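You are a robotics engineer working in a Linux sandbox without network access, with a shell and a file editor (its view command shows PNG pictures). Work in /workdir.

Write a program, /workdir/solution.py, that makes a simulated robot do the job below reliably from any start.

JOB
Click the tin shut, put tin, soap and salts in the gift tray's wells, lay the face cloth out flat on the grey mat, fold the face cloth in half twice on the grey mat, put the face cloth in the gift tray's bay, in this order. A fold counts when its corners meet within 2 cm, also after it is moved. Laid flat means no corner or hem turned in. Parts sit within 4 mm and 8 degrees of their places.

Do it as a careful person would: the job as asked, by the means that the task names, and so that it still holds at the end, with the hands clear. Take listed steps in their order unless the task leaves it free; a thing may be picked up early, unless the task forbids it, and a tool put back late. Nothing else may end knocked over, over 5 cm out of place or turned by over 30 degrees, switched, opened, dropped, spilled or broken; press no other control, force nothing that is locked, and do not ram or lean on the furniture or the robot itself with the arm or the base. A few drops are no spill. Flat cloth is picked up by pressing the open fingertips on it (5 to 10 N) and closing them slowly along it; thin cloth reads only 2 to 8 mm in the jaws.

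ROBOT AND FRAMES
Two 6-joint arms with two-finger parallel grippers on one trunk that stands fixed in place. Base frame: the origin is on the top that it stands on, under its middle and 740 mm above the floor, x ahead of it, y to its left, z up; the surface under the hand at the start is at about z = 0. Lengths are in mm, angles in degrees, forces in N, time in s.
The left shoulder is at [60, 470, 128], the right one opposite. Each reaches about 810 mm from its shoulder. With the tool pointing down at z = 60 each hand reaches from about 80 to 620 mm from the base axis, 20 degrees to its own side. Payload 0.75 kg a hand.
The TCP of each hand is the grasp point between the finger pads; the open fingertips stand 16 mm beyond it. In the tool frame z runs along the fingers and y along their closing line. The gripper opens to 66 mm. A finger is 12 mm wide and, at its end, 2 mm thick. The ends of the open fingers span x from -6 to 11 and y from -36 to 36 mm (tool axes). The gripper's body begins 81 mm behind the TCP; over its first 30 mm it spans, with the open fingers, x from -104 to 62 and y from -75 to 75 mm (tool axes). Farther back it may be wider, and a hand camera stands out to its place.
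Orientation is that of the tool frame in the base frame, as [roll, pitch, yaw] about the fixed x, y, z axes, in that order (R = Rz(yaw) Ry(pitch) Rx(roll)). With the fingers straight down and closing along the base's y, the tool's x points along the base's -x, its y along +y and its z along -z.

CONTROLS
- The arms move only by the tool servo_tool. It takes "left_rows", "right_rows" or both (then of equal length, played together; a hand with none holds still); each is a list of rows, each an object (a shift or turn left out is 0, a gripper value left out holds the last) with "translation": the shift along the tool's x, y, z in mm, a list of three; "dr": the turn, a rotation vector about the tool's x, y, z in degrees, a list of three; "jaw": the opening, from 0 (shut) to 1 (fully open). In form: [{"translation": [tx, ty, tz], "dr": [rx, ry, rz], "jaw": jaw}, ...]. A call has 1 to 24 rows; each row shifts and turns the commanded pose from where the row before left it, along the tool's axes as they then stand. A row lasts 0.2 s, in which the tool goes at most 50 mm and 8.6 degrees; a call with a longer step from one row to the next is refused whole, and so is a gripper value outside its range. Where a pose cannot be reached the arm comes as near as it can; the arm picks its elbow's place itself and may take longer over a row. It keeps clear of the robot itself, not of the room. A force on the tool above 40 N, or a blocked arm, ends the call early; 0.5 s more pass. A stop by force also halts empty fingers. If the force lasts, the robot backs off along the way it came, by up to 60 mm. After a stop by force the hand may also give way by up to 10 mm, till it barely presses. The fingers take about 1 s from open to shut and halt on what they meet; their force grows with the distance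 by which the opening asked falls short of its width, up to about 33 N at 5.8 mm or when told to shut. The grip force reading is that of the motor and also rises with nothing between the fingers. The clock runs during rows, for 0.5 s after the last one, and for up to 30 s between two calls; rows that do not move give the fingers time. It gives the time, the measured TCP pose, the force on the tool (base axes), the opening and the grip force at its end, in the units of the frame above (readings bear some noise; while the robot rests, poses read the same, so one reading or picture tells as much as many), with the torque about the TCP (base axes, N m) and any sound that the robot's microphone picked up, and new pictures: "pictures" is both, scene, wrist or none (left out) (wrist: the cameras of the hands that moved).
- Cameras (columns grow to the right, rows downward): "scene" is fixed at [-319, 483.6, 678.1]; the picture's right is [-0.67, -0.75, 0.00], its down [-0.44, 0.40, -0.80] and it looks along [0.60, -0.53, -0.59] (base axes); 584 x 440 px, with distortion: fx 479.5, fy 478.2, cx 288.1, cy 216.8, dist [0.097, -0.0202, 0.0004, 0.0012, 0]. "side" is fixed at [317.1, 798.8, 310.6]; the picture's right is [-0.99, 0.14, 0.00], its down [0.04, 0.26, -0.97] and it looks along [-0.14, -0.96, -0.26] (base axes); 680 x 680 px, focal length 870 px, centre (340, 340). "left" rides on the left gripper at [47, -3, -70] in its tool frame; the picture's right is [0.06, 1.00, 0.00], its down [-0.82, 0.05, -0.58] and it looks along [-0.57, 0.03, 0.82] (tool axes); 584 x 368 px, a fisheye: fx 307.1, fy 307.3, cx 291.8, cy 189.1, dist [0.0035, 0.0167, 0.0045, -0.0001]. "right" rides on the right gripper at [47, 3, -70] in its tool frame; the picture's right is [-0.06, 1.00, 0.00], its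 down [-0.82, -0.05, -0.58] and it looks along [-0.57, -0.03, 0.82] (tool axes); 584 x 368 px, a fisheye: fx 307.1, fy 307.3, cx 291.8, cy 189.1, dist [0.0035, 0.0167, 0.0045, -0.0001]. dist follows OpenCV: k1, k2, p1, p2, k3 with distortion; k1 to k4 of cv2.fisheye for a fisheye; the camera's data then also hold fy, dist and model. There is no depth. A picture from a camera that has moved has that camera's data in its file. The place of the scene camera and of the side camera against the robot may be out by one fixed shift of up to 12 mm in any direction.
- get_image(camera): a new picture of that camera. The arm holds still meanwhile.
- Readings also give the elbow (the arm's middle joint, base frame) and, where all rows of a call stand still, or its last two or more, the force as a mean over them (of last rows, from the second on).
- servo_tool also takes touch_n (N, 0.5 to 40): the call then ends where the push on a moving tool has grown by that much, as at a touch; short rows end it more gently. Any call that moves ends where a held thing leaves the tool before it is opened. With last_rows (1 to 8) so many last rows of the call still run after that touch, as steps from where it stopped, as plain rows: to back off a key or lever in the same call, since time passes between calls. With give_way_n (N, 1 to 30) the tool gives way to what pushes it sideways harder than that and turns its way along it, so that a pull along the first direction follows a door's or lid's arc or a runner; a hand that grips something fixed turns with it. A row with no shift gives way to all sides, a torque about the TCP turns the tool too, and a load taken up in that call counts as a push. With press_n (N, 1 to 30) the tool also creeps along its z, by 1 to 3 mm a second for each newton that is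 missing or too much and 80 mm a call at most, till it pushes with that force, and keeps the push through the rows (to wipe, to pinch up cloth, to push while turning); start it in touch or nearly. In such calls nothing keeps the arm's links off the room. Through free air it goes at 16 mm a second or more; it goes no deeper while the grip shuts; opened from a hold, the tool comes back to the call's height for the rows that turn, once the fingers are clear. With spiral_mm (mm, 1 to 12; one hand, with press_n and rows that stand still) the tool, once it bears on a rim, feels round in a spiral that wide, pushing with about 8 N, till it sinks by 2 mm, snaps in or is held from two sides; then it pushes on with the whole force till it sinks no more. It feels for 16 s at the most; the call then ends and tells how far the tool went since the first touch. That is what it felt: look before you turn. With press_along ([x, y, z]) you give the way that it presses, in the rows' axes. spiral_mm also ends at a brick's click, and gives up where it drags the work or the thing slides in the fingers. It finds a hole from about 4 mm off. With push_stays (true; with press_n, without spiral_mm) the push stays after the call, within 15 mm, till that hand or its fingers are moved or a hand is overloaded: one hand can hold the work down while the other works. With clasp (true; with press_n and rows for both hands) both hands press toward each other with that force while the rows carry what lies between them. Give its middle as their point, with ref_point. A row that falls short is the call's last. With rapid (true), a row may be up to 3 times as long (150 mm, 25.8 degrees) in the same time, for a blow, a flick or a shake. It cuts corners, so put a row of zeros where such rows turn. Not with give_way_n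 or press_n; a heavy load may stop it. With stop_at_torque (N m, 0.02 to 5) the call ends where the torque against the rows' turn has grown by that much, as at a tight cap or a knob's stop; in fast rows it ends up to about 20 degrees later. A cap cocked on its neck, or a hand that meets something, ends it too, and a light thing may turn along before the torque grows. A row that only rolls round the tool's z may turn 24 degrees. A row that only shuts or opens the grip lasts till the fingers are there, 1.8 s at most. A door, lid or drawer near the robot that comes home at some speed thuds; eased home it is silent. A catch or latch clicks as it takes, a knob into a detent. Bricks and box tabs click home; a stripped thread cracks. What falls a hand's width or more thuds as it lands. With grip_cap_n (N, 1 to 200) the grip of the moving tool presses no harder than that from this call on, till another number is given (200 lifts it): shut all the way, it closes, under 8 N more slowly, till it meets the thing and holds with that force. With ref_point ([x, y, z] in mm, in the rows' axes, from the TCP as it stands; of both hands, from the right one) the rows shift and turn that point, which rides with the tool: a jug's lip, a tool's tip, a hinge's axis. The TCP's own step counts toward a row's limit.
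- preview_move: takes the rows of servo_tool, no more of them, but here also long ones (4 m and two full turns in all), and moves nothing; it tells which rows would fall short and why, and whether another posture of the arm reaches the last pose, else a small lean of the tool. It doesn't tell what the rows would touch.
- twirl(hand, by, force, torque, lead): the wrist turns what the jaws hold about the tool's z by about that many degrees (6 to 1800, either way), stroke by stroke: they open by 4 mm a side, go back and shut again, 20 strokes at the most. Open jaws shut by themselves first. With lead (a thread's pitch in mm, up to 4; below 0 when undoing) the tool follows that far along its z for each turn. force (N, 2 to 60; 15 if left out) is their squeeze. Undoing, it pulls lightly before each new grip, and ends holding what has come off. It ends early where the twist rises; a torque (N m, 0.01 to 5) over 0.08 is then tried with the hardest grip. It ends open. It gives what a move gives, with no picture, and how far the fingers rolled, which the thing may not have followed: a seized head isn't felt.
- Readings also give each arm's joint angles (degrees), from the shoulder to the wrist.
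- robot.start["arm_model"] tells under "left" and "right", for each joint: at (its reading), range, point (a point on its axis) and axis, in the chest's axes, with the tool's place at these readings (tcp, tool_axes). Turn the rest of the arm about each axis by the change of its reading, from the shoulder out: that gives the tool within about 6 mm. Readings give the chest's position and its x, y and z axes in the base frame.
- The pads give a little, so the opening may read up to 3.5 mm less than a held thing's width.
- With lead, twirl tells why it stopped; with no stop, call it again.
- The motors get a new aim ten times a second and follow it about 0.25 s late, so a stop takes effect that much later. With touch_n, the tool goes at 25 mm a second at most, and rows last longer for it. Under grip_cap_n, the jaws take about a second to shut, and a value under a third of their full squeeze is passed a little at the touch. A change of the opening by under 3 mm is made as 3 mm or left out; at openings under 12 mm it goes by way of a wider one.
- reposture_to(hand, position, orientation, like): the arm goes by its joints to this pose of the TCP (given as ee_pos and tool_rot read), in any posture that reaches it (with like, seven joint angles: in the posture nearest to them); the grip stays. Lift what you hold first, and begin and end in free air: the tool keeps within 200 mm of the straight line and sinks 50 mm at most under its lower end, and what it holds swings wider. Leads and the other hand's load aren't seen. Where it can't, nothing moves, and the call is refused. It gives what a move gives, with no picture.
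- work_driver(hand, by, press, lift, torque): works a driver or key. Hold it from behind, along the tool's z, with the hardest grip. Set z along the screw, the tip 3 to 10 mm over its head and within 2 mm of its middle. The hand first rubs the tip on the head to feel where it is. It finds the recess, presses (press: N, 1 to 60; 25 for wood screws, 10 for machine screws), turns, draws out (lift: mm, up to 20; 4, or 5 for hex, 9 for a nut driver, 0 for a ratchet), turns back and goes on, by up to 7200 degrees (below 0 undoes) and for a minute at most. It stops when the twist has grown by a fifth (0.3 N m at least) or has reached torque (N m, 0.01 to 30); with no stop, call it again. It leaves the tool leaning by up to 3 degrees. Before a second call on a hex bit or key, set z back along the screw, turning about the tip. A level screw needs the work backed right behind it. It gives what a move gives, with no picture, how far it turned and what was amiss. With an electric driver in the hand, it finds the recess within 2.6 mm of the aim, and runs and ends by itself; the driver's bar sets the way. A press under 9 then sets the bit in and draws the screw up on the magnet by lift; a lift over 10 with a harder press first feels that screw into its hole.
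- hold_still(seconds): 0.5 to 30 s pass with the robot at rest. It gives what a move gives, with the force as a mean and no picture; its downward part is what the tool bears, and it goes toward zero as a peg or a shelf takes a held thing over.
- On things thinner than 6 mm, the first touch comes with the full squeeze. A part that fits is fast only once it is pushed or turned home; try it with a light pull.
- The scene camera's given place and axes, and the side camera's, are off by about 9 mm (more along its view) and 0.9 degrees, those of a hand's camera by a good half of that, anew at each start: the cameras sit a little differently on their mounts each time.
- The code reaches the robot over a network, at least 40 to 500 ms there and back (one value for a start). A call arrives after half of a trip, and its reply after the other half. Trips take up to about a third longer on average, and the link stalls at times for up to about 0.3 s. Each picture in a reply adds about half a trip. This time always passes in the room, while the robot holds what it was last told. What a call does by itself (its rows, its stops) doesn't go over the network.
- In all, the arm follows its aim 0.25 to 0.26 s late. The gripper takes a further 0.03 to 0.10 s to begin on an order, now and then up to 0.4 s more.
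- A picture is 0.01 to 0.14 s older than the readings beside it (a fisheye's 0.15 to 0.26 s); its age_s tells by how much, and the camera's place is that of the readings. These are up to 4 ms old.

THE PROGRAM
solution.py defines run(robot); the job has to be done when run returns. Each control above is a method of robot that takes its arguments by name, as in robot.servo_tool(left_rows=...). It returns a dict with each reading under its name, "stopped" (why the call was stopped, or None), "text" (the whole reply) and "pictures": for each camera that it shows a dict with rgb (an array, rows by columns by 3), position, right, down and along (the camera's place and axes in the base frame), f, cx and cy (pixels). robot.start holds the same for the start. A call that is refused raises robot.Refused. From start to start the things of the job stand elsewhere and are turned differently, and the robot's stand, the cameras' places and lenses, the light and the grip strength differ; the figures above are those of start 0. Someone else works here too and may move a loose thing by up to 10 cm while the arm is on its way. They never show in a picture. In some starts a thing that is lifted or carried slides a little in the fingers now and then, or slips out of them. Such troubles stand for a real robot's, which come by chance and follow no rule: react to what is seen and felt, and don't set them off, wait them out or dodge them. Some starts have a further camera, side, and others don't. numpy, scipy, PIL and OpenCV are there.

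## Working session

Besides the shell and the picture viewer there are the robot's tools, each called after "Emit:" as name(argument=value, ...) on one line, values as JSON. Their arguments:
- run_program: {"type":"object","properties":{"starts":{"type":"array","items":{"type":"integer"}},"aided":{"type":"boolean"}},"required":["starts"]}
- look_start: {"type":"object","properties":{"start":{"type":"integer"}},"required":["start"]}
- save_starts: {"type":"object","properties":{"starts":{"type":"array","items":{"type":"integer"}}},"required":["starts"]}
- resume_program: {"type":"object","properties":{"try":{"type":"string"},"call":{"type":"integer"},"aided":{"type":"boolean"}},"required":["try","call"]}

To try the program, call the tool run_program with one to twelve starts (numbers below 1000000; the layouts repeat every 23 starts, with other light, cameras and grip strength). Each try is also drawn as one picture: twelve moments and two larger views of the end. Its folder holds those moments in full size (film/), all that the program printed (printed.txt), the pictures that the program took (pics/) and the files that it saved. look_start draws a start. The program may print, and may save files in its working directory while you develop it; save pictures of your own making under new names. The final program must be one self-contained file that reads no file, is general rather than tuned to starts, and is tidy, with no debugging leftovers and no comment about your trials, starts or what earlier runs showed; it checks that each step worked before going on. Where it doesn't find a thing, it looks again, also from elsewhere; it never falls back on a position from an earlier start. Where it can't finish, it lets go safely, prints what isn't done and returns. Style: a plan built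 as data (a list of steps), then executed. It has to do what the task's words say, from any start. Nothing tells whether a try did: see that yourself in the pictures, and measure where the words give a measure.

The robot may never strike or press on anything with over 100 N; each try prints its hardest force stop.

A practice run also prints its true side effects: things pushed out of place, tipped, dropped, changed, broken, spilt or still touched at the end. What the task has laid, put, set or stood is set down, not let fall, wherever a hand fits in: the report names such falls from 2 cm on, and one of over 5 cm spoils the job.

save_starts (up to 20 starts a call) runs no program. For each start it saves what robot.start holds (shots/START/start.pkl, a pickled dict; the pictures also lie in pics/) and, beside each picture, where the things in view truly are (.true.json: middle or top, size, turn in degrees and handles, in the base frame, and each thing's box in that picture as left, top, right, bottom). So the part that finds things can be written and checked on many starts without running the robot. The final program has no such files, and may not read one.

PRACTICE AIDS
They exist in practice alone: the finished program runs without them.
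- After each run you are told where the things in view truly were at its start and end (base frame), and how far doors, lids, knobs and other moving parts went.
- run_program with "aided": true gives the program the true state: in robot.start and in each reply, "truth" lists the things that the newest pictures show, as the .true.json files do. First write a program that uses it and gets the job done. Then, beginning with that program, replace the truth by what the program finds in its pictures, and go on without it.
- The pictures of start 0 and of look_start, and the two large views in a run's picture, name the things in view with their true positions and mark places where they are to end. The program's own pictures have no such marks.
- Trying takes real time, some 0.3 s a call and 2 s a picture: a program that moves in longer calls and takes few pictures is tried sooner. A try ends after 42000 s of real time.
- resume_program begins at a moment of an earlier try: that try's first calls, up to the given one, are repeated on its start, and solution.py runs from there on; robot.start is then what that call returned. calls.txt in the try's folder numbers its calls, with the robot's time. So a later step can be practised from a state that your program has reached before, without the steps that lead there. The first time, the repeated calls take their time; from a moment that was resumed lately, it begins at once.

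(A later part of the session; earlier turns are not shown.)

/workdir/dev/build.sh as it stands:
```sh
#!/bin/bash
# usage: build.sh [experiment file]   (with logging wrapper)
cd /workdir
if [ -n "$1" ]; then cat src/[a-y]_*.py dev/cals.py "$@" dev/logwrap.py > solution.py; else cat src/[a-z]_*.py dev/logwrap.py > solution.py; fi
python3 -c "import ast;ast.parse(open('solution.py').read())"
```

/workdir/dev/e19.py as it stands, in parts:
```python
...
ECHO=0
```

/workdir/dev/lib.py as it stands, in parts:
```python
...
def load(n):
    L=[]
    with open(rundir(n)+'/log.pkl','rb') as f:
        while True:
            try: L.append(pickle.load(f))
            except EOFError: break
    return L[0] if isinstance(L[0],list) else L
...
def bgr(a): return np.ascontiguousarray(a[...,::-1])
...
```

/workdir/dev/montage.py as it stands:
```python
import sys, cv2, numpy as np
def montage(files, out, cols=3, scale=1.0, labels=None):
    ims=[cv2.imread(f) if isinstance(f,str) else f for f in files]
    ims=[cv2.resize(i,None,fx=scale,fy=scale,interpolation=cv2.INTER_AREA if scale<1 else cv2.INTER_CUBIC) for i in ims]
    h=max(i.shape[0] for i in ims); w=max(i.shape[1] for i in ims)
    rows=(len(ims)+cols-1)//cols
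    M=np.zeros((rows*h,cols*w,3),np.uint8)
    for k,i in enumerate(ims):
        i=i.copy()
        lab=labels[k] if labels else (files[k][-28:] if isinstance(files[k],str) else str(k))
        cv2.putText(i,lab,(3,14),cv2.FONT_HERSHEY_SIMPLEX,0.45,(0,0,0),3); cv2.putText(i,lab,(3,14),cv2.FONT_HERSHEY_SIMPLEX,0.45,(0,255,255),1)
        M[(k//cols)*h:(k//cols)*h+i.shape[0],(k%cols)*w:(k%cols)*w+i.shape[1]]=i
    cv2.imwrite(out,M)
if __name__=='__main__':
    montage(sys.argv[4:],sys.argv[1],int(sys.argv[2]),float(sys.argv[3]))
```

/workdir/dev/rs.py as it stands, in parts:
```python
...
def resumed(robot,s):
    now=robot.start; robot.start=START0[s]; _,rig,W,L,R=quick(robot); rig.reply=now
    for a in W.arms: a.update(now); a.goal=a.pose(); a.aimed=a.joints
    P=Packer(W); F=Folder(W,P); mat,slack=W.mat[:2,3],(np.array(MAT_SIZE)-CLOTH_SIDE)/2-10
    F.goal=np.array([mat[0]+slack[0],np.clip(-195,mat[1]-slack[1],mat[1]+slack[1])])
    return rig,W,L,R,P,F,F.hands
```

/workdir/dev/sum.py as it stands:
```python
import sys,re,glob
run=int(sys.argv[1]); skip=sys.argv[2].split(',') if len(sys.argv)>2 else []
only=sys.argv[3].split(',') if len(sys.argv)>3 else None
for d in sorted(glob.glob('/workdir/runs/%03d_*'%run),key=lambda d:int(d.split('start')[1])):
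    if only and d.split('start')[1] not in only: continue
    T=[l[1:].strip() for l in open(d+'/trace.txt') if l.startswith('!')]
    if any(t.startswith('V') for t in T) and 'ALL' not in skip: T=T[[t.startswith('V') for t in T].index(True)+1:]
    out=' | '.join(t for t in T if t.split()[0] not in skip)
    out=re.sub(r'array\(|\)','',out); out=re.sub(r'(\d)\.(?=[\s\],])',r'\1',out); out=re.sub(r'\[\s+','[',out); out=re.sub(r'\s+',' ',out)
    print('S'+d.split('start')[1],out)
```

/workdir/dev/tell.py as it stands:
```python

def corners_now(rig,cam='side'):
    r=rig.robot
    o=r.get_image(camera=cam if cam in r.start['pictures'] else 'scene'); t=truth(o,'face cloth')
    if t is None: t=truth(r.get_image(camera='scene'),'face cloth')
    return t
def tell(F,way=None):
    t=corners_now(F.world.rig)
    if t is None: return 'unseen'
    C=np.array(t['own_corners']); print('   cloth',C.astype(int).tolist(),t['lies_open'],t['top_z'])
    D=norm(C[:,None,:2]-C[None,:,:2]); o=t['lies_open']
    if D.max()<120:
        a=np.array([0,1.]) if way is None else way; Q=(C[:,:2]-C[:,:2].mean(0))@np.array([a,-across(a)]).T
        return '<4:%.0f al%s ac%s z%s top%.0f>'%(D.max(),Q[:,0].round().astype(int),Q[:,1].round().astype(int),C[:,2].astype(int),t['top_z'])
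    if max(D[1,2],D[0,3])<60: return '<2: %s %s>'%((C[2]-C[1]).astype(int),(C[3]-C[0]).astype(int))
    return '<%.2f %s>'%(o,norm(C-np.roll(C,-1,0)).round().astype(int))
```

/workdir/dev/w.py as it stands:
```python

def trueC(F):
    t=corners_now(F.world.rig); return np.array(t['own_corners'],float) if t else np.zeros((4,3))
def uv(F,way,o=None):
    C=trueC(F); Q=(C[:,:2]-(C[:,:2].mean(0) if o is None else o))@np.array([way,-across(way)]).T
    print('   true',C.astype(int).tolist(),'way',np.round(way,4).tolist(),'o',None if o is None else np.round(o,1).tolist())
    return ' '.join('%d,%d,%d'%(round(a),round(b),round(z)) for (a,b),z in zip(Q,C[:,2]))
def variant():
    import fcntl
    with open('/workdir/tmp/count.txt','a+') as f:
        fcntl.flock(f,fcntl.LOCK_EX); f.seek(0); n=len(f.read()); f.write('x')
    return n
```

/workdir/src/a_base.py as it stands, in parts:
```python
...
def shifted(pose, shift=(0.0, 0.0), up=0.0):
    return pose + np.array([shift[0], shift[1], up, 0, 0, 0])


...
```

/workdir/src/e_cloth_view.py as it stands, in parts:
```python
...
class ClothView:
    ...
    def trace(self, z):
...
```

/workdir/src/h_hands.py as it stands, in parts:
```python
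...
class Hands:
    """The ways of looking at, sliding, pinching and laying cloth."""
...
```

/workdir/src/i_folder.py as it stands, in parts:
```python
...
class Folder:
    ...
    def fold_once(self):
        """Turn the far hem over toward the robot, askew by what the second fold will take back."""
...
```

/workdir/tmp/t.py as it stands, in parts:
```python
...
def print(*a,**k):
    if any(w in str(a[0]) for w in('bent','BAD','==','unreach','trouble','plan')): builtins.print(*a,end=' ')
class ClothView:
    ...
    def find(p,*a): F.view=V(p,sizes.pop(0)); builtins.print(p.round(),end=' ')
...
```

```bash
cd /workdir && python3 dev/sum.py 35 sits,open,corner,down,took,taut,apex,draw,step,tray,ALL
```

```text
S23 V 4 0 54 22 | again the soap | sheet 0.70 [261 289 280 183] 29.2 True <0.73 [117 270 274 274]> | sheet 0.97 [270 274 283 277] 3.7 True <0.99 [268 273 272 276]> | sheet 0.96 [273 271 280 274] 4.9 True <0.98 [269 274 273 275]> | sheet 0.97 [272 274 283 275] 2.9 True <0.99 [270 275 273 274]> | sheet 0.97 [273 274 283 273] 3.5 True <0.99 [270 276 275 273]> | sheet 0.97 [273 277 282 273] 3.1 True <0.99 [270 276 274 273]> | sheet 0.98 [272 278 284 275] 4.0 True <0.99 [270 276 275 272]> | sheet 0.97 [272 276 285 271] 3.9 True <0.99 [270 276 276 271]> | trouble the face cloth would not lie flat
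S24 V 9 1 38 30 | sheet 0.66 [285 289 276 154] 30.0 True <0.68 [110 271 272 273]> | sheet 1.01 [283 280 283 280] 4.0 True <1.00 [275 275 276 276]> | plan 8 36 45 8 -6,-278,3 -281,-271,4 -282,4,3 -6,-2,6 | done -11,-278,3 -5,-266,16 -25,5,14 -13,0,7 <0.52 [18 272 15 278]> | strip [286 143 288 139] 9.0 | plan 0 10 30 0 -289,9,3 -277,4,16 -5,20,14 -11,8,7 | trouble the face cloth is not where it was
S26 V 1 1 54 22 | sheet 0.72 [253 291 277 197] 32.1 True <0.75 [131 269 275 274]> | sheet 0.96 [273 273 276 277] 3.8 True <0.98 [270 272 270 275]> | sheet 0.95 [273 270 282 271] 3.5 True <0.98 [270 274 272 275]> | plan 32 40 45 8 -260,-291,3 -260,-21,4 13,0,3 15,-272,8 | done -71,-273,15 -95,-1,17 21,0,3 16,-275,8 <0.54 [273 116 275 87]> | strip [284 154 273 135] 13.4 | plan 0 10 45 0 -268,89,15 4,108,17 3,-7,3 -272,2,8 | done -17,66,28 10,101,17 13,-11,3 -209,-27,19 <0.40 [46 112 223 213]> | square [168 147 238 161] 18.3 | trouble the second fold's corners do not meet | stack [-4.3 3.9] <0.40 [46 112 223 213]> | hang 6.1 <0.18 [68 216 120 159]> | laid 5.4 <0.32 [200 152 135 208]> | bay <0.33 [200 153 136 208]> [30 -4]
S28 V 10 0 54 30 | again the soap | again the soap | again the soap | again the soap | again the soap | trouble the soap did not go into the well
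S29 V 5 1 68 22 | sheet 0.65 [311 291 221 157] 56.9 True <0.66 [102 267 274 219]> | sheet 0.96 [271 273 278 282] 8.5 True <0.96 [271 266 271 266]> | sheet 0.98 [279 282 271 279] 3.5 True <0.98 [270 274 275 261]> | sheet 1.01 [282 280 286 279] 3.9 True <1.00 [276 276 278 277]> | plan 8 36 45 8 -5,-278,3 -281,-273,4 -284,3,3 -6,-1,4 | done -8,-276,3 7,-262,15 -19,11,13 -10,3,5 <0.52 [23 274 14 279]> | strip [286 142 289 145] 8.0 | plan 0 10 30 0 -287,11,3 -274,-4,15 0,13,13 -8,4,5 | done -25,21,26 1,12,14 -4,4,9 -13,-4,5 <4:28 al[-15 12 6 -3] ac[13 4 -5 -12] z[26 14 9 5] top42> | square [139 148 152 136] 8.3 | stack [-4.5 0 ] <4:28 al[-16 12 6 -2] ac[12 4 -4 -12] z[26 14 9 5] top42> | hang 4.0 <4:34 al[-14 7 5 1] ac[20 -5 -8 -6] z[274 242 236 231] top274> | laid 3.6 <4:30 al[-11 4 5 3] ac[17 -4 -8 -5] z[46 29 23 16] top49> | bay <4:30 al[-8 8 6 -6] ac[18 -4 -8 -8] z[32 19 15 11] top40> [45 -99]
S30 V 8 0 68 30 | sheet 0.68 [285 292 280 157] 29.1 True <0.70 [106 272 271 275]> | sheet 0.97 [272 275 277 279] 4.7 True <0.98 [268 272 271 277]> | sheet 0.97 [273 276 282 274] 5.1 True <0.98 [269 273 271 276]> | plan 28 46 45 8 -274,-298,3 -275,-29,4 -3,-7,3 1,-278,7 | done -105,-268,16 -93,-2,15 6,-4,3 0,-279,7 <0.52 [267 100 275 106]> | strip [285 156 275 135] 6.9 | plan 0 10 45 0 -265,120,16 2,105,15 -1,6,3 -276,16,7 | trouble the face cloth is not where it was
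S31 V 0 0 38 22 | sheet 0.69 [271 288 274 174] 33.7 True <0.72 [117 270 273 273]> | sheet 0.96 [271 280 278 272] 4.7 True <0.99 [270 269 273 273]> | sheet 0.99 [274 276 284 282] 5.0 True <1.00 [274 271 274 275]> | plan 20 35 15 24 9,-276,3 -265,-284,4 -269,-13,3 5,-1,6 | done 25,-267,3 -67,-203,13 -20,10,18 -8,4,7 <0.51 [113 218 17 273]> | strip [284 144 283 128] 7.0 | plan 0 10 45 0 -282,6,3 -205,87,13 -2,7,18 -9,-4,7 | trouble the face cloth is not where it was
S32 V 2 0 68 22 | again the soap | sheet 0.74 [268 290 280 193] 32.6 True <0.75 [127 270 272 274]> | sheet 0.98 [275 277 283 278] 5.0 True <0.98 [270 273 270 277]> | sheet 0.98 [276 277 285 275] 6.1 True <0.98 [271 274 271 277]> | plan 32 46 45 8 -272,-298,3 -275,-27,4 -2,-5,3 4,-275,7 | done -57,-271,19 -86,-2,20 9,-2,3 2,-277,7 <0.53 [271 97 275 61]> | strip [288 152 276 135] 9.3 | plan 0 10 45 0 -269,69,19 0,99,20 0,4,3 -275,9,7 | done -21,63,18 -2,96,21 -3,-2,3 -42,6,9 <4:98 al[-4 15 14 -25] ac[22 55 -43 -35] z[18 21 3 9] top41> | square [153 147 149 140] 3.3 | stack [-4.6 2.8] <4:98 al[-5 12 16 -23] ac[22 56 -42 -36] z[18 21 3 9] top41> | hang 6.3 <4:112 al[-24 34 6 -17] ac[29 21 -79 29] z[5 15 229 31] top241> | laid 4.8 <0.42 [112 239 246 117]> | bay <0.45 [113 234 242 117]> [120 -8]
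S34 V 6 0 38 30 | again the soap | sheet 0.61 [281 288 203 183] 66.4 True <0.63 [110 261 274 201]> | sheet 0.92 [262 267 289 278] 31.5 True <0.93 [220 271 272 276]> | sheet 0.99 [279 275 282 282] 4.2 True <1.00 [273 275 274 277]> | sheet 1.00 [282 281 279 277] 2.5 True <1.00 [278 277 274 274]> | plan 28 43 45 8 -273,-282,3 -275,-4,4 2,1,3 1,-273,6 | done -27,-274,10 3,-3,15 5,-1,3 -6,-276,6 <2: [-2 2 -12] [-21 0 -4]> | strip [284 139 283 138] 3.3 | plan 0 10 45 0 -278,20,10 -5,0,15 -3,-2,3 -278,-1,6 | done -15,8,18 -16,-1,14 -12,-2,3 -31,-10,18 <4:24 al[3 3 7 -13] ac[9 0 -1 -9] z[18 14 3 18] top32> | square [137 146 142 145] 11.1 | stack [7.3 1.7] <4:24 al[3 3 7 -12] ac[10 0 0 -10] z[18 14 3 18] top32> | hang 7.8 <4:67 al[18 9 -31 3] ac[16 6 -30 8] z[240 229 27 225] top264> | laid 7.5 <0.23 [18 134 130 24]> | bay <0.28 [14 139 127 26]> [-47 -10]
S35 V 11 1 68 30 | again the soap | again the soap | sheet 0.72 [254 288 277 202] 37.5 True <0.74 [125 268 272 275]> | sheet 0.98 [273 276 281 278] 3.6 True <0.98 [269 272 272 276]> | plan 32 42 30 16 -269,-291,3 -268,-22,4 3,-1,3 6,-273,6 | done -43,-265,16 -87,1,21 12,1,3 11,-275,6 <0.53 [269 101 276 55]> | strip [285 154 277 131] 9.1 | plan 0 10 45 0 -262,54,16 3,99,21 4,-1,3 -272,1,6 | done -23,55,8 2,101,21 2,1,3 -36,-4,15 <4:112 al[-9 16 16 -23] ac[17 63 -38 -42] z[8 21 3 15] top41> | square [151 151 150 143] 7.3 | stack [-2.6 2.7] <4:112 al[-10 12 18 -20] ac[16 64 -36 -44] z[8 21 3 15] top41> | hang 6.6 <0.15 [118 162 30 56]> | laid 5.1 <0.27 [148 192 30 54]> | bay <0.28 [159 192 29 53]> [-12 -63]
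S36 V 3 1 38 22 | sheet 0.74 [252 286 275 212] 36.6 True <0.76 [141 269 274 275]> | sheet 0.95 [267 273 280 274] 3.2 True <0.97 [262 274 272 276]> | sheet 0.98 [280 276 279 276] 3.8 True <1.00 [275 276 273 277]> | sheet 0.99 [281 278 281 277] 2.9 True <1.00 [278 276 276 278]> | plan 20 36 45 8 -277,-278,3 -272,0,4 4,-1,3 1,-277,5 | done -42,-267,15 -84,1,14 5,1,3 0,-276,5 <0.51 [271 90 277 44]> | strip [286 142 273 129] 5.7 | plan 0 10 45 0 -263,54,15 5,88,14 3,-1,3 -273,13,5 | done -27,26,10 5,84,15 0,-5,3 -53,-6,11 <4:108 al[-9 24 19 -34] ac[2 59 -30 -31] z[10 15 3 11] top39> | square [154 134 155 142] 5.3 | stack [-3.5 1.6] <4:108 al[-9 21 20 -33] ac[1 60 -29 -33] z[10 15 3 11] top39> | hang 6.5 <0.17 [171 136 202 51]> | laid 3.6 <0.37 [216 197 142 142]> | bay <0.38 [216 201 140 142]> [4 -82]
S42 V 7 1 54 30 | sheet 0.72 [266 289 281 184] 30.9 True <0.73 [118 271 273 275]> | unreachable left [55.6 -56.4 0 -90 -6 -8 ] | trouble the face cloth is out of the left hand's reach
```

```bash
cd /workdir && for r in 030 034 035; do for d in runs/${r}_*; do echo "$(basename $d) $(grep -E '^!  (plan|took|apex|down|open|done)' $d/trace.txt | head -6 | sed -E 's/array\(//g; s/\)//g; s/\. / /g; s/ +/ /g' | awk '/plan/{printf "tilt %s lean %s | ",$3,$5} /took/{sub(/\] -?[0-9]+,.*/,""); printf "%s | ",$0} /apex/{printf "%s %s | ",$3,$4} /done/{printf "%s %s %s %s",$3,$4,$5,$6}')"; done; done | cut -c1-220
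```

```text
030_start1 tilt 8 lean -4,-275,3 | ! took [4.0, 7.0] [[-6., -5., 2.], [-2., 3., 2.] | ['41.8', '39.7'] | -7,-277,3 0,-266,19 -9,0,18 -5,-2,6tilt 0 lean -275,15,3 | 
030_start11 tilt 28 lean -271,-286,3 | ! took [8.3, 5.0] [[-3., -6., 4.], [-2., 4., 3.] | ['39.2', '40.8'] | -47,-275,15 -52,-2,17 14,-10,3 2,-277,5tilt 0 lean -266,68,15 | 
030_start12 tilt 32 lean -263,-291,3 | ! took [8.1, 8.8] [[-3., -3., 3.], [-2., 3., 3.] | ['38.2', '39.9'] | -56,-264,20 -68,5,17 6,-7,3 -1,-281,6tilt 0 lean -281,69,20 | 
030_start13 tilt 20 lean -278,-280,3 | ! took [11.0, 8.5] [[-3., -3., 4.], [-1., 2., 6.] | ['36.7', '36.8'] | -48,-272,15 -50,1,15 11,-4,3 -5,-275,5tilt 0 lean -272,55,15 | 
030_start16 tilt 8 lean 3,-279,3 | ! took [4.1, 8.5] [[-6., -6., 2.], [-3., 4., 0.] | ['41.3', '43.5'] | 2,-279,3 6,-271,20 8,-7,17 11,-8,5tilt 0 lean -273,23,3 | 
030_start3 tilt 32 lean -263,-294,3 | ! took [8.4, 8.9] [[-4., -5., 5.], [-1., 3., 5.] | ['42.6', '35.8'] | -38,-272,15 -71,-3,17 -2,-7,3 11,-284,8tilt 0 lean -263,52,15 | 
030_start4 tilt 28 lean -277,-279,3 | ! took [8.6, 7.7] [[-2., -6., 1.], [-0., 5., 1.] | ['42.9', '35.6'] | 4,-271,5 -4,-3,16 0,-6,3 -12,-280,5tilt 0 lean -270,9,5 | 
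030_start5 tilt 8 lean -3,-277,3 | ! took [4.2, 8.4] [[-6., -4., 5.], [-4., 4., 4.] | ['39.1', '42.7'] | -3,-275,3 2,-265,16 -20,4,15 -12,-3,7tilt 0 lean -280,4,3 | 
030_start6 tilt 12 lean -5,-276,3 | ! took [3.9, 3.9] [[-3., -2., 4.], [-1., 6., 5.] | ['40.4', '37.3'] | -6,-278,3 4,-266,17 -6,4,17 2,-3,5tilt 0 lean -280,28,3 | 
030_start7 tilt 32 lean -275,-296,3 | ! took [6.8, 10.4] [[-3., -5., 5.], [1., 2., 5.] | ['36.1', '37.9'] | -61,-271,14 -81,-8,21 -19,-7,3 -9,-284,6tilt 0 lean -273,66,14 | 
030_start8 tilt 16 lean 7,-275,3 | ! took [3.8, 8.5] [[-4., -6., 4.], [-2., 4., 3.] | ['38.9', '41.5'] | 6,-276,3 14,-267,17 5,-2,17 12,-5,6tilt 0 lean -274,17,3 | 
030_start9 tilt 32 lean -271,-297,3 | 
034_start13 tilt 20 lean 40 | ! took [11.0, 6.4] [[-2., -3., 4.], [-1., 3., 7.] | ['36.0', '34.8'] | 19,-264,5 4,7,12 0,0,3 -6,-277,5
035_start23 
035_start24 tilt 8 lean 45 | ! took [3.8, 4.9] [[-7., -6., 3.], [-2., 4., 3.] | ['38.3', '40.4'] | -11,-278,3 -5,-266,16 -25,5,14 -13,0,7
035_start26 tilt 32 lean 45 | ! took [5.4, 6.1] [[-2., -5., 5.], [-1., 5., 5.] | ['54.4', '53.0'] | -71,-273,15 -95,-1,17 21,0,3 16,-275,8
035_start28 
035_start29 tilt 8 lean 45 | ! took [4.0, 7.2] [[-6., -4., 4.], [-3., 3., 5.] | ['38.3', '37.5'] | -8,-276,3 7,-262,15 -19,11,13 -10,3,5
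035_start30 tilt 28 lean 45 | ! took [4.9, 5.5] [[-3., -9., 4.], [-0., 2., 4.] | ['53.7', '49.4'] | -105,-268,16 -93,-2,15 6,-4,3 0,-279,7
035_start31 tilt 20 lean 15 | ! took [4.1, 4.8] [[-5., -5., 5.], [-2., 3., 3.] | ['38.4', '42.6'] | 25,-267,3 -67,-203,13 -20,10,18 -8,4,7
035_start32 tilt 32 lean 45 | ! took [6.3, 6.6] [[-3., -5., 6.], [-2., 3., 6.] | ['49.9', '45.2'] | -57,-271,19 -86,-2,20 9,-2,3 2,-277,7
035_start34 tilt 28 lean 45 | ! took [10.2, 6.5] [[-1., -4., 3.], [-1., 3., 3.] | ['36.3', '48.2'] | -27,-274,10 3,-3,15 5,-1,3 -6,-276,6
035_start35 tilt 32 lean 30 | ! took [5.0, 8.8] [[-2., -8., 5.], [-1., 2., 4.] | ['53.8', '37.8'] | -43,-265,16 -87,1,21 12,1,3 11,-275,6
035_start36 tilt 20 lean 45 | ! took [4.9, 7.8] [[-4., -5., 5.], [-1., 2., 6.] | ['44.0', '37.7'] | -42,-267,15 -84,1,14 5,1,3 0,-276,5
035_start42 
```

```bash
cd /workdir && for r in 030 034 035; do for d in runs/${r}_*; do echo "$(basename $d) $(grep -E '^!  (plan|corner|took|taut|apex|down|open|done)' $d/trace.txt | awk '/plan/{n++} n==1' | sed -E 's/array\(//g; s/\)//g; s/\. / /g; s/ +/ /g' | awk 'function c(){a=$(NF-3);b=$(NF-2);d=$(NF-1);e=$NF; if(o) return b" "d; return a" "b} /plan/{o=($(NF-3)+0>-100); printf "t%s %s|",$3,c()} /took|taut|down|open/{printf " %s %s|",$2,c()} /corner/{k++; if(k<3){$1="";$2="";printf "%s",$0}}')"; done; done | cut -c1-220
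```

```text
030_start1 t8 -279,-269,4 -281,6,3|  [-1.1 -4.6]  [-0.5 2.9] took -274,-262,6 -264,-5,7| taut -251,-264,14 -248,-1,14| down -62,-263,19 -77,-8,24|
030_start11 t28 -271,-286,3 -274,-10,4|  [-1.1 0.1]  [-4.1 0.2] took -260,-276,2 -262,-18,5| taut -239,-276,11 -237,-17,8| down -57,-268,13 -64,-8,20|
030_start12 t32 -263,-291,3 -263,-21,4|  [-0.2 0 ]  [-6.3 0.3] took -251,-282,2 -249,-27,6| taut -230,-283,11 -227,-26,8| down -53,-262,15 -62,0,23|
030_start13 t20 -278,-280,3 -274,-2,4|  [ 1.3 -0.3]  [0.7 0 ] took -274,-274,3 -265,-12,4| taut -248,-273,10 -239,-10,3| down -57,-268,17 -61,-10,15|
030_start16 t8 -271,-272,4 -270,1,3|  [-2.6 1.5]  [-4.9 2.6] took -263,-266,6 -257,-9,7| taut -239,-268,15 -238,-5,17| down -58,-269,19 -66,-7,25|
030_start3 t32 -263,-294,3 -262,-24,4|  [-2 0.1]  [-2.5 0.1] took -254,-288,2 -247,-34,3| taut -231,-287,6 -224,-33,5| down -44,-267,12 -64,-8,14|
030_start4 t28 -277,-279,3 -276,-2,4|  [-3.9 6.2]  [-3.3 0.2] took -276,-268,3 -263,-18,2| taut -251,-270,13 -234,-19,8| down -61,-266,14 -72,-17,17|
030_start5 t8 -278,-270,4 -274,2,3|  [-3.2 -1.3]  [-4.5 2.7] took -269,-263,5 -260,-5,8| taut -247,-266,14 -244,-1,14| down -66,-263,18 -68,-2,19|
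030_start6 t12 -284,-281,4 -287,-3,3|  [ 1.6 -1.4]  [1.8 2.1] took -276,-272,7 -273,-11,8| taut -251,-276,12 -249,-9,9| down -56,-263,20 -72,0,23|
030_start7 t32 -275,-296,3 -276,-27,4|  [-2.7 0.1]  [-2.6 0.1] took -270,-293,2 -262,-43,9| taut -242,-289,2 -238,-40,11| down -61,-269,7 -68,-16,22|
030_start8 t16 -268,-273,4 -271,2,3|  [-0.5 1.6]  [-3 0.] took -262,-266,6 -259,-6,8| taut -239,-267,15 -239,-2,11| down -55,-267,17 -64,-5,24|
030_start9 t32 -271,-297,3 -274,-26,4|  [-0.9 0 ]  None
034_start13 t20 -278,-280,3 -274,-2,4|  [ 1.2 -0.1]  [1.2 0 ] took -271,-272,2 -267,-11,4| taut -247,-272,6 -239,-14,1| down -29,-263,36 -54,-9,25| open 4,-259,46 -15,2,42|
035_start23 
035_start24 t8 -281,-271,4 -282,4,3|  [-2.5 0 ]  [-0.3 0 ] took -268,-263,5 -267,-4,9| taut -247,-265,13 -252,1,12| down -60,-259,30 -70,-5,37| open -25,-251,51 -32,-4,41|
035_start26 t32 -260,-291,3 -260,-21,4|  [0.2 3.3]  [-1.7 1.5] took -249,-281,2 -245,-34,10| taut -225,-285,7 -220,-32,11| down -55,-257,36 -68,-16,33| open -64,-259,48 -95,-1,17|
035_start28 
035_start29 t8 -281,-273,4 -284,3,3|  [ 0.3 -4.6]  [ 0.9 -0 ] took -274,-267,5 -269,-3,11| taut -248,-268,10 -253,0,15| down -51,-260,30 -68,3,38| open -10,-249,52 -28,-9,52|
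035_start30 t28 -274,-298,3 -275,-29,4|  [-0.9 3.3]  [-1.5 0.1] took -270,-289,2 -260,-41,4| taut -245,-291,10 -232,-42,5| down -72,-267,38 -77,-10,31| open -108,-267,17 -93,-3,15|
035_start31 t20 -265,-284,4 -269,-13,3|  [-0.5 1.5]  [-3.2 -0 ] took -255,-278,4 -253,-21,5| taut -231,-278,11 -232,-21,7| down -67,-263,18 -60,-3,19| open -80,-262,27 -41,6,37|
035_start32 t32 -272,-298,3 -275,-27,4|  [-1.2 0.8]  [-0.2 2.8] took -267,-291,2 -260,-42,8| taut -247,-292,8 -233,-43,9| down -62,-266,41 -70,-13,31| open -67,-270,23 -86,-3,21|
035_start34 t28 -273,-282,3 -275,-4,4|  [-1 3.2]  [-4 0.3] took -265,-273,1 -267,-13,4| taut -242,-272,9 -235,-20,2| down -75,-263,40 -57,-8,27| open -33,-255,58 -16,-9,47|
035_start35 t32 -269,-291,3 -268,-22,4|  [-1.1 5 ]  [-7.8 2.6] took -260,-283,2 -255,-40,10| taut -234,-285,9 -225,-36,10| down -35,-254,29 -76,-19,29| open -43,-265,16 -78,-4,31|
035_start36 t20 -277,-278,3 -272,0,4|  [-0.3 -0.8]  [ 0.2 -0 ] took -274,-271,3 -258,-13,2| taut -249,-271,11 -235,-10,3| down -49,-260,36 -71,-8,31| open -42,-267,15 -78,-2,28|
035_start42 
```

```bash
cd /workdir && cat dev/tags.py; for s in 24 26 29 30 31 32 34 35 36; do echo $s $(ls runs/035_start$s/pics | grep -c side); done; grep -n -A28 '^!  plan' runs/035_start32/trace.txt | grep -v true | head -44 | cut -c1-230
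```

```text
exec(open('/workdir/dev/lib.py').read())
# tags.py run starts cams tag1,tag2,... cols scale [half-size]: the last picture of that camera before each '! tag' line
ims=[];labs=[]; half=float(sys.argv[7]) if len(sys.argv)>7 else 200
for run,s in [(int(r),s) for r in sys.argv[1].split(',') for s in sys.argv[2].split(',')]:
    d='/workdir/runs/%03d_start%s'%(run,s); L=load(d); T=open(d+'/trace.txt').read().split('\n'); marks=[]; n=0; on=False
    for l in T:
        if l.startswith('#'): n=int(l.split()[0][1:])
        if l.startswith('! V'): on=True
        if on and l.startswith('!'): marks.append((l[1:].split()[0],n))
    for tag in sys.argv[4].split(','):
        name,_,k=tag.partition(':'); hits=[n for t,n in marks if t==name]
        for cam in sys.argv[3].split(','):
            if len(hits)<=int(k or 0): ims.append(np.zeros((280,380,3),np.uint8)); labs.append(''); continue
            n=hits[int(k or 0)]; c=cam
            i=next(i for i in range(n,-1,-1) if c in (L[i]['out'].get('pictures') or {})); pic=L[i]['out']['pictures'][c]; im=bgr(pic['rgb'])
            if c in('side','scene'):
                C=Camera(pic); t=truth(L[i]['out'],'face cloth'); p=np.array(t['centre'] if t else [250,-150,20.]); p[2]=max(p[2],40)
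                u,v=C.pixels(p); r=C.focal[0]*half/norm(p-C.place[:3,3])
                M=np.array([[190/r,0,190-u*190/r],[0,190/r,140-v*190/r]]); im=cv2.warpAffine(im,M,(380,280),flags=cv2.INTER_CUBIC)
            else: im=cv2.resize(im[38:,68:516],(380,280),interpolation=cv2.INTER_AREA)
            ims.append(im); labs.append('%d s%s #%d %s %s'%(run,s,i,tag,c[0]))
montage(ims,'/workdir/tmp/m1.png',int(sys.argv[5]),float(sys.argv[6]),labs); print(len(ims))
24 24
26 52
29 54
30 26
31 26
32 52
34 54
35 50
36 54
238:!  plan 32 46 45 8 -272,-298,3 -275,-27,4 -2,-5,3 4,-275,7
239-#135 t371.9 w1073 R [ 331.  -380.5   73.1] F[ 0. -0.  2.] g60.3/0  
240-#136 t376.9 w1081 L [357.5 -69.   70.3] F[ 0. -1.  3.] g59.7/0  
241-#137 t378.6 w1087 L [358.6 -80.7  63.9] F[-7.  9.  1.] g59.7/0 R [ 333.7 -372.    59.8] F[ 0. -1.  3.] g60.3/0 ['right', 'left'] 
242-   corner [-1.963326455611847e-14, 0.13545886785690542]
243-!  corner [-1.2  0.8]
244-   corner [0.14052866352386154, -1.0804224113390041e-13]
245-!  corner [-0.2  2.8]
246-#138 t380.5 w1090 L [ 356.8 -107.9   38.4] F[-7. 11.  1.] g59.7/0 R [ 335.9 -341.1   31.7] F[ 0. -1.  4.] g60.3/0  
247-#139 t381.6 w1094 L [ 355.5 -107.5   26.8] F[-4.  5.  2.] g59.7/0 R [ 336.1 -340.9   24.2] F[ 0. -0.  3.] g60.3/0  
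248-#140 t387.8 w1172 L [ 352.6 -112.6   25.9] F[-5.  8.  8.] g6.3/14 R [ 333.6 -338.4   20.3] F[-0. -1. 10.] g6.6/17  
249-#141 get_image side
251-!  took [6.3, 6.6] [array([-3., -5.,  6.]), array([-2.,  3.,  6.])] -267,-291,2 -260,-42,8 -23,-6,3 -17,-283,7
252-#142 t390.6 w1225 L [ 395.  -117.2   26.9] F[-10.  12.   2.] g6.3/14 R [ 382.1 -342.3   25.6] F[-6. -0.  1.] g5.7/15  
253-#143 get_image side
255-!  taut [array([ 391.5, -120. ,    6.3]), array([ 385.3, -336. ,   11.3])] -247,-292,8 -233,-43,9 5,-16,3 3,-293,7
256-#144 t394.6 w1302 L [309.8 -96.3 105.8] F[  5. -15.  -0.] g6.0/14 R [ 294.3 -325.5  117.3] F[5. 2. 0.] g5.7/15 ['right', 'left'] 
257-   corner [None, -0.00047250745179016186]
258-!  corner [ -0.8 -14.6]
259-   corner [None, 0.0002624943811072723]
260-!  corner [-0.4 -8.1]
261-#145 get_image side
263-!  apex ['49.9', '45.2'] -160,-266,107 -153,-10,94 8,-2,3 3,-277,7
264-#146 t398.9 w1370 L [227.6 -93.8  64.9] F[-0.  3.  2.] g5.4/23 R [ 213.5 -315.2   64.8] F[1. 0. 3.] g5.7/14  
265-#147 t400.6 w1391 L [222.8 -91.9  34.6] F[-1.  3.  2.] g5.4/23 R [ 207.  -312.3   40.4] F[0. 2. 4.] g5.7/15 ['right', 'left'] 
266-#148 get_image side
--
286:!  plan 0 10 45 0 -269,69,19 0,99,20 0,4,3 -275,9,7
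287-#158 t428.1 w1499 R [ 225.5 -299.7  172.4] F[4. 5. 2.] g60.0/0  
288-#159 t431.3 w1504 R [ 219.5 -339.    74.3] F[-0.  1.  3.] g60.0/0  
289-#160 t433.0 w1509 R [ 219.  -338.3   59.4] F[ 0. -1.  4.] g60.0/0 ['right'] 
290-   corner [-1.0342748420491578e-14, None]
291-!  corner [-0.  -0.1]
292-#161 t434.6 w1512 R [ 219.3 -337.4   39.6] F[ 0. -0.  3.] g60.0/0  
293-#162 t435.7 w1516 R [ 218.1 -338.2   29.7] F[-0.  1.  3.] g60.0/0  
294-#163 t439.8 w1570 R [ 219.7 -336.2   21.5] F[-0.  0.  9.] g11.1/20  
295-#164 get_image side
297-!  took [11.1] [array([1., 2., 7.])] -266,72,29 -21,101,19 -19,0,3 -291,33,17
298-#165 t442.6 w1613 R [ 218.9 -348.    32.6] F[ 4.  3. -2.] g8.4/23  
299-#166 get_image side
301-!  taut [array([ 215.5, -344.6,   17.1])] -239,73,40 -3,98,19 0,-1,3 -270,31,20
302-#167 t446.6 w1669 R [ 220.1 -255.8  122.7] F[-2. -5. -2.] g7.8/22 ['right'] 
303-   corner [None, None]
304-!  corner None
```

```bash
cd /workdir && python3 dev/tags.py 35 29,32,36 side took,down,open,done 4 1.15 170
```

```text
12
```

View /workdir/tmp/m1.png

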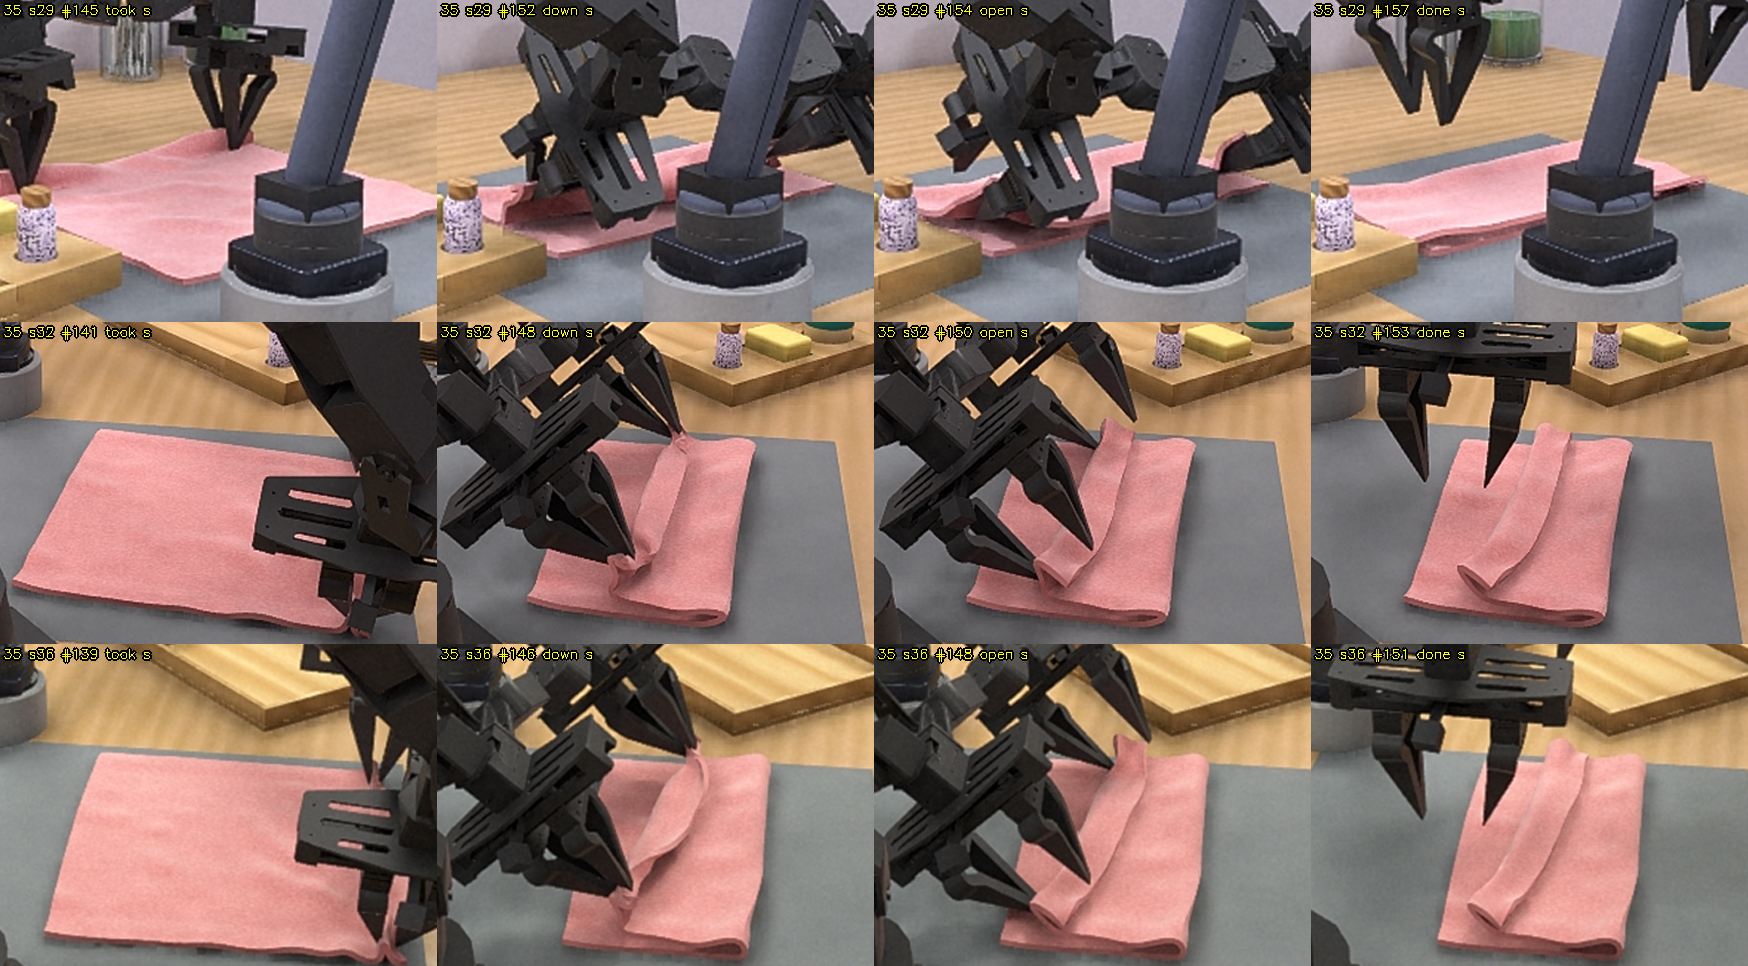

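```bash
cd /workdir && cat > dev/t30.py <<'E'
exec(open('/workdir/dev/lib.py').read())
# wrist pictures (apex, down) of fold 1
ims=[];labs=[]
for rs in sys.argv[1].split(','):
    run,s=rs.split(':'); d='/workdir/runs/%03d_start%s'%(int(run),s); L=load(d); n=0; marks=[]
    for l in open(d+'/trace.txt'):
        if l.startswith('#'): n=int(l.split()[0][1:])
        if l.startswith('!'): marks.append((l[1:].split()[0],n))
    for cam in sys.argv[3].split(','):
      for tag in sys.argv[2].split(','):
        name,_,k=tag.partition(':'); n=[n for t,n in marks if t==name][int(k or 0)]
        i=next(i for i in range(n,-1,-1) if cam in (L[i]['out'].get('pictures') or {})); im=bgr(L[i]['out']['pictures'][cam]['rgb'])
        g=(im/255.)**0.8*255; ims.append(g[20:368,92:492].astype(np.uint8)); labs.append('%s #%d %s %s'%(rs,i,tag,cam[0]))
montage(ims,'/workdir/tmp/m1.png',int(sys.argv[4]),float(sys.argv[5]),labs)
E
python3 dev/t30.py 35:29,35:24,35:32,35:36 apex,down left,right 4 1.0
```

```text
(no output)
```

View /workdir/tmp/m1.png

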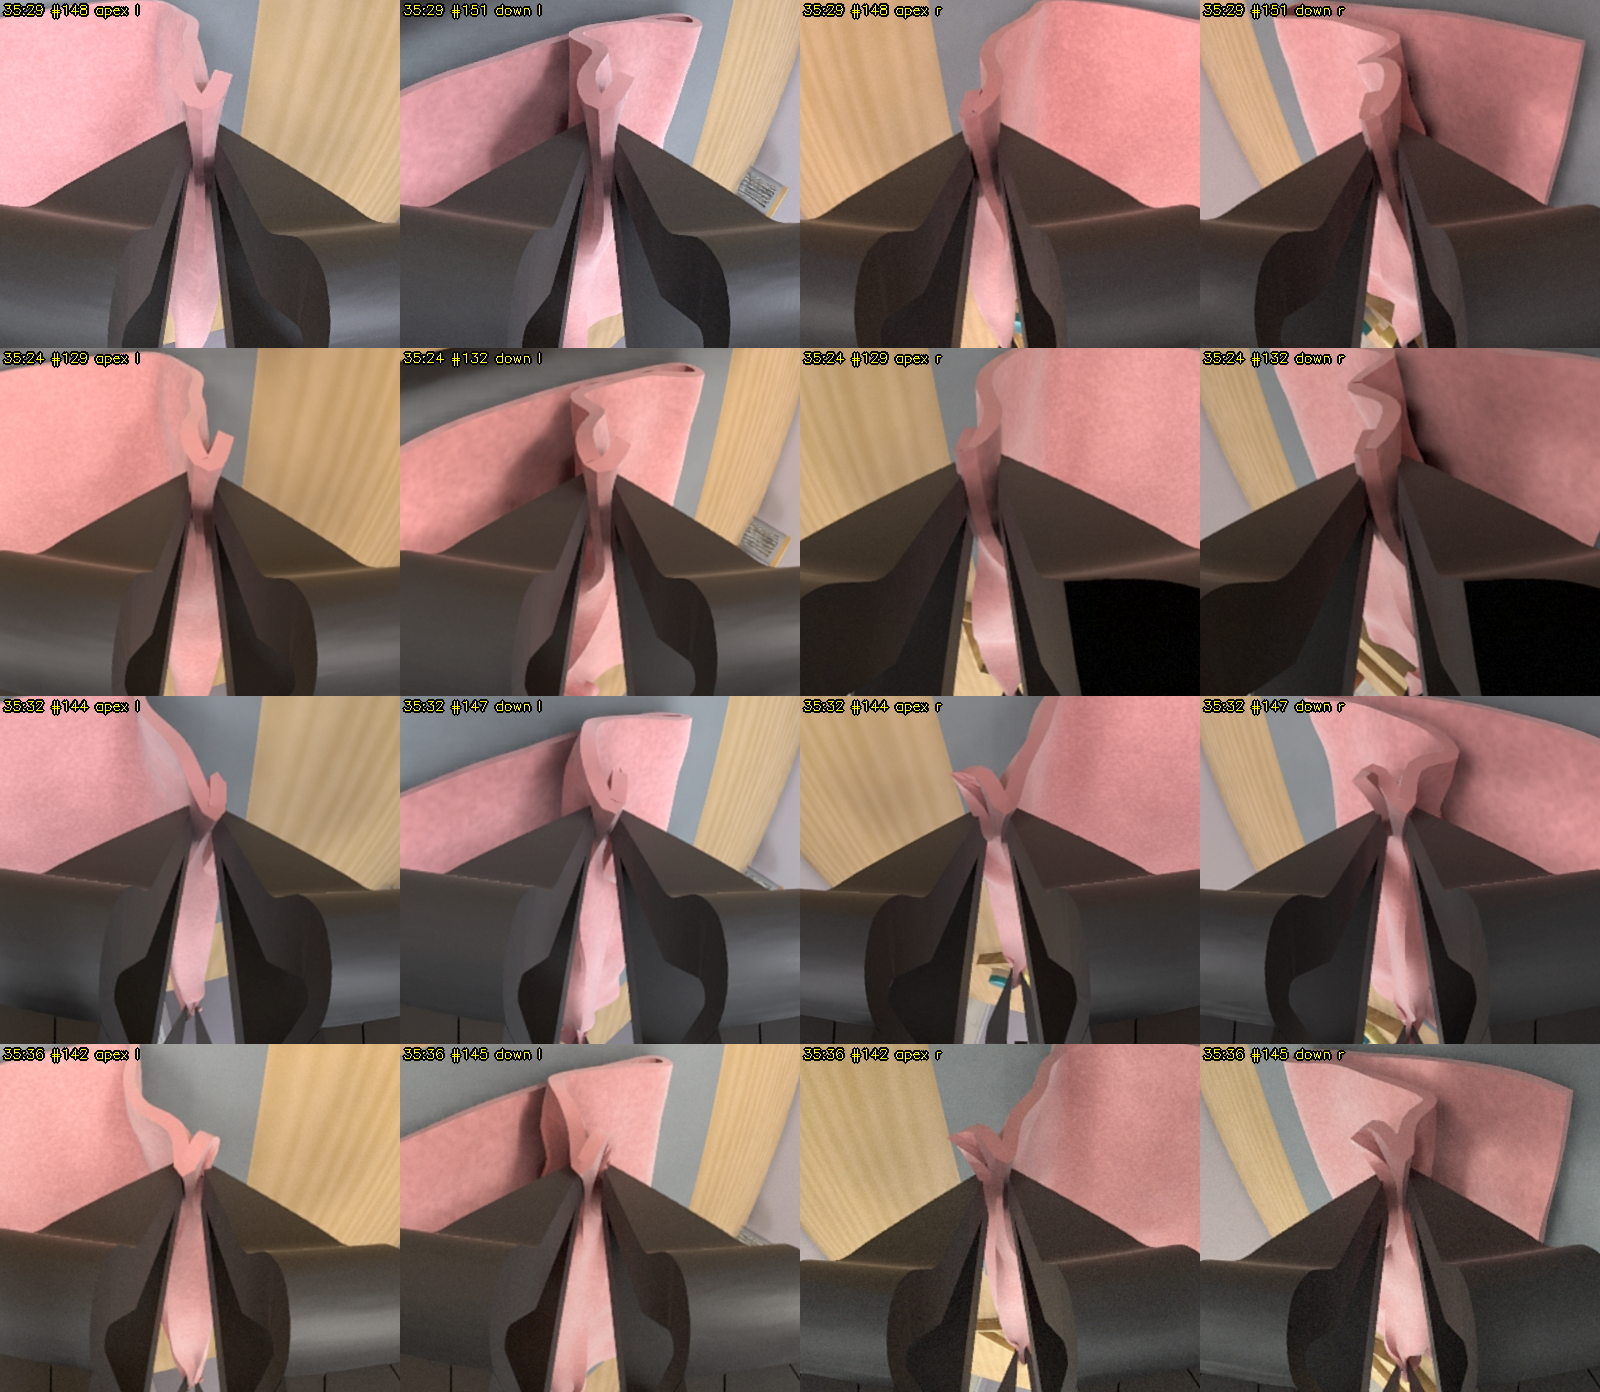

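```bash
cd /workdir
cat dev/rs.py | tail -25 | cut -c1-220; cat > dev/e20.py <<'E'

class Hem(Hem):
    SPREAD=0; KEEP=None; SQUEEZE=0; YAW=0; FORCE=None; LATE=0.9
    def drawn(self,draw): return shifted(super().drawn(draw),-self.along*self.SPREAD*(draw>5))
    def end(self):
        if self.KEEP is not None: self.end_tilt=self.tilt+self.KEEP
        return shifted(super().end(),-self.along*self.SPREAD)
    def arc(self,tenths):
        out=[]
        for p,t in zip(super().arc(tenths),tenths):
            s=math.sin(t*math.pi/10); p=shifted(p,self.along*self.SQUEEZE*s); p[3]+=self.YAW*self.side*min(1,t/4); out.append(p)
        return out
_fs=Hands.fit_start
def fit_start(self,hems,draw):
    draw=_fs(self,hems,draw)
    if Hem.FORCE is not None:
        for h,t in zip(hems,Hem.FORCE):
            if t is not None: h.tilt=t
    return draw
Hands.fit_start=fit_start
def run(robot):
    rig,W,L,R,P,F,H=resumed(robot,S); n=variant(); print('! V',n,VAR[n])
    for k,v in VAR[n].items(): setattr(Hem,k,v)
    try:
        F.find(F.goal); F.fold_once()
    except Trouble as e: print('! trouble',e)
S=12; VAR=[dict(KEEP=0),dict(SPREAD=9),dict(SQUEEZE=18),dict(RISE=135)]; ECHO=0
E
: > tmp/count.txt; dev/build.sh dev/rs.py dev/tell.py dev/w.py dev/e20.py
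```

```text
START0={13: {'stopped': None, 'time_s': 0.0, 'left_ee_pos': [288.2, 3.6, 212.5], 'left_tool_rot': [179.0, -0.5, 179.8], 'left_ft_force': [-0.6, 1.9, -0.9], 'left_ft_torque': [-0.01, -0.04, 0.02], 'left_finger_gap': 65.9,

def resumed(robot,s):
    now=robot.start; robot.start=START0[s]; _,rig,W,L,R=quick(robot); rig.reply=now
    for a in W.arms: a.update(now); a.goal=a.pose(); a.aimed=a.joints
    P=Packer(W); F=Folder(W,P); mat,slack=W.mat[:2,3],(np.array(MAT_SIZE)-CLOTH_SIDE)/2-10
    F.goal=np.array([mat[0]+slack[0],np.clip(-195,mat[1]-slack[1],mat[1]+slack[1])])
    return rig,W,L,R,P,F,F.hands
```

Emit:
resume_program(try="030_start12", call=32, aided=true)

```text
start 12: the program ran to its end; ended at 162 s after 29 calls; force stops 0; side effects: none; picture: runs/036_start12/film.png
truly, at the start (base frame, mm): scrub tin middle [222.0, 262.0, 23.0], turned -75.0 degrees; soap bar middle [156.0, 144.0, 20.0], turned -83.0 degrees; bath salt tube middle [249.0, 166.0, 37.0], turned -75.0 degrees; tin lid middle [129.0, 236.0, 12.0], turned -75.0 degrees; face cloth middle [309.0, -542.0, 23.0], its own corners [[299.0, -616.0, 5.0], [359.0, -537.0, 3.0], [291.0, -402.0, 3.0], [231.0, -619.0, 4.0]], 32% lying open; grey mat top [185.0, -210.0, 0.0], turned 90.0 degrees; gift tray's bay top [183.0, 201.0, 6.0], turned -75.0 degrees; gift tray middle [223.0, 211.0, 12.0], turned -75.0 degrees
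truly, at the end (base frame, mm): scrub tin middle [222.0, 262.0, 23.0], turned -75.0 degrees; soap bar middle [156.0, 144.0, 20.0], turned -83.0 degrees; bath salt tube middle [249.0, 166.0, 37.0], turned -75.0 degrees; tin lid middle [129.0, 236.0, 12.0], turned -75.0 degrees; face cloth middle [222.0, -200.0, 8.0], its own corners [[206.0, -323.0, 14.0], [227.0, -65.0, 19.0], [156.0, -60.0, 3.0], [143.0, -335.0, 6.0]], 51% lying open; grey mat top [185.0, -210.0, 0.0], turned 90.0 degrees; gift tray's bay top [183.0, 201.0, 6.0], turned -75.0 degrees; gift tray middle [223.0, 211.0, 12.0], turned -75.0 degrees
wall 183 s |
```

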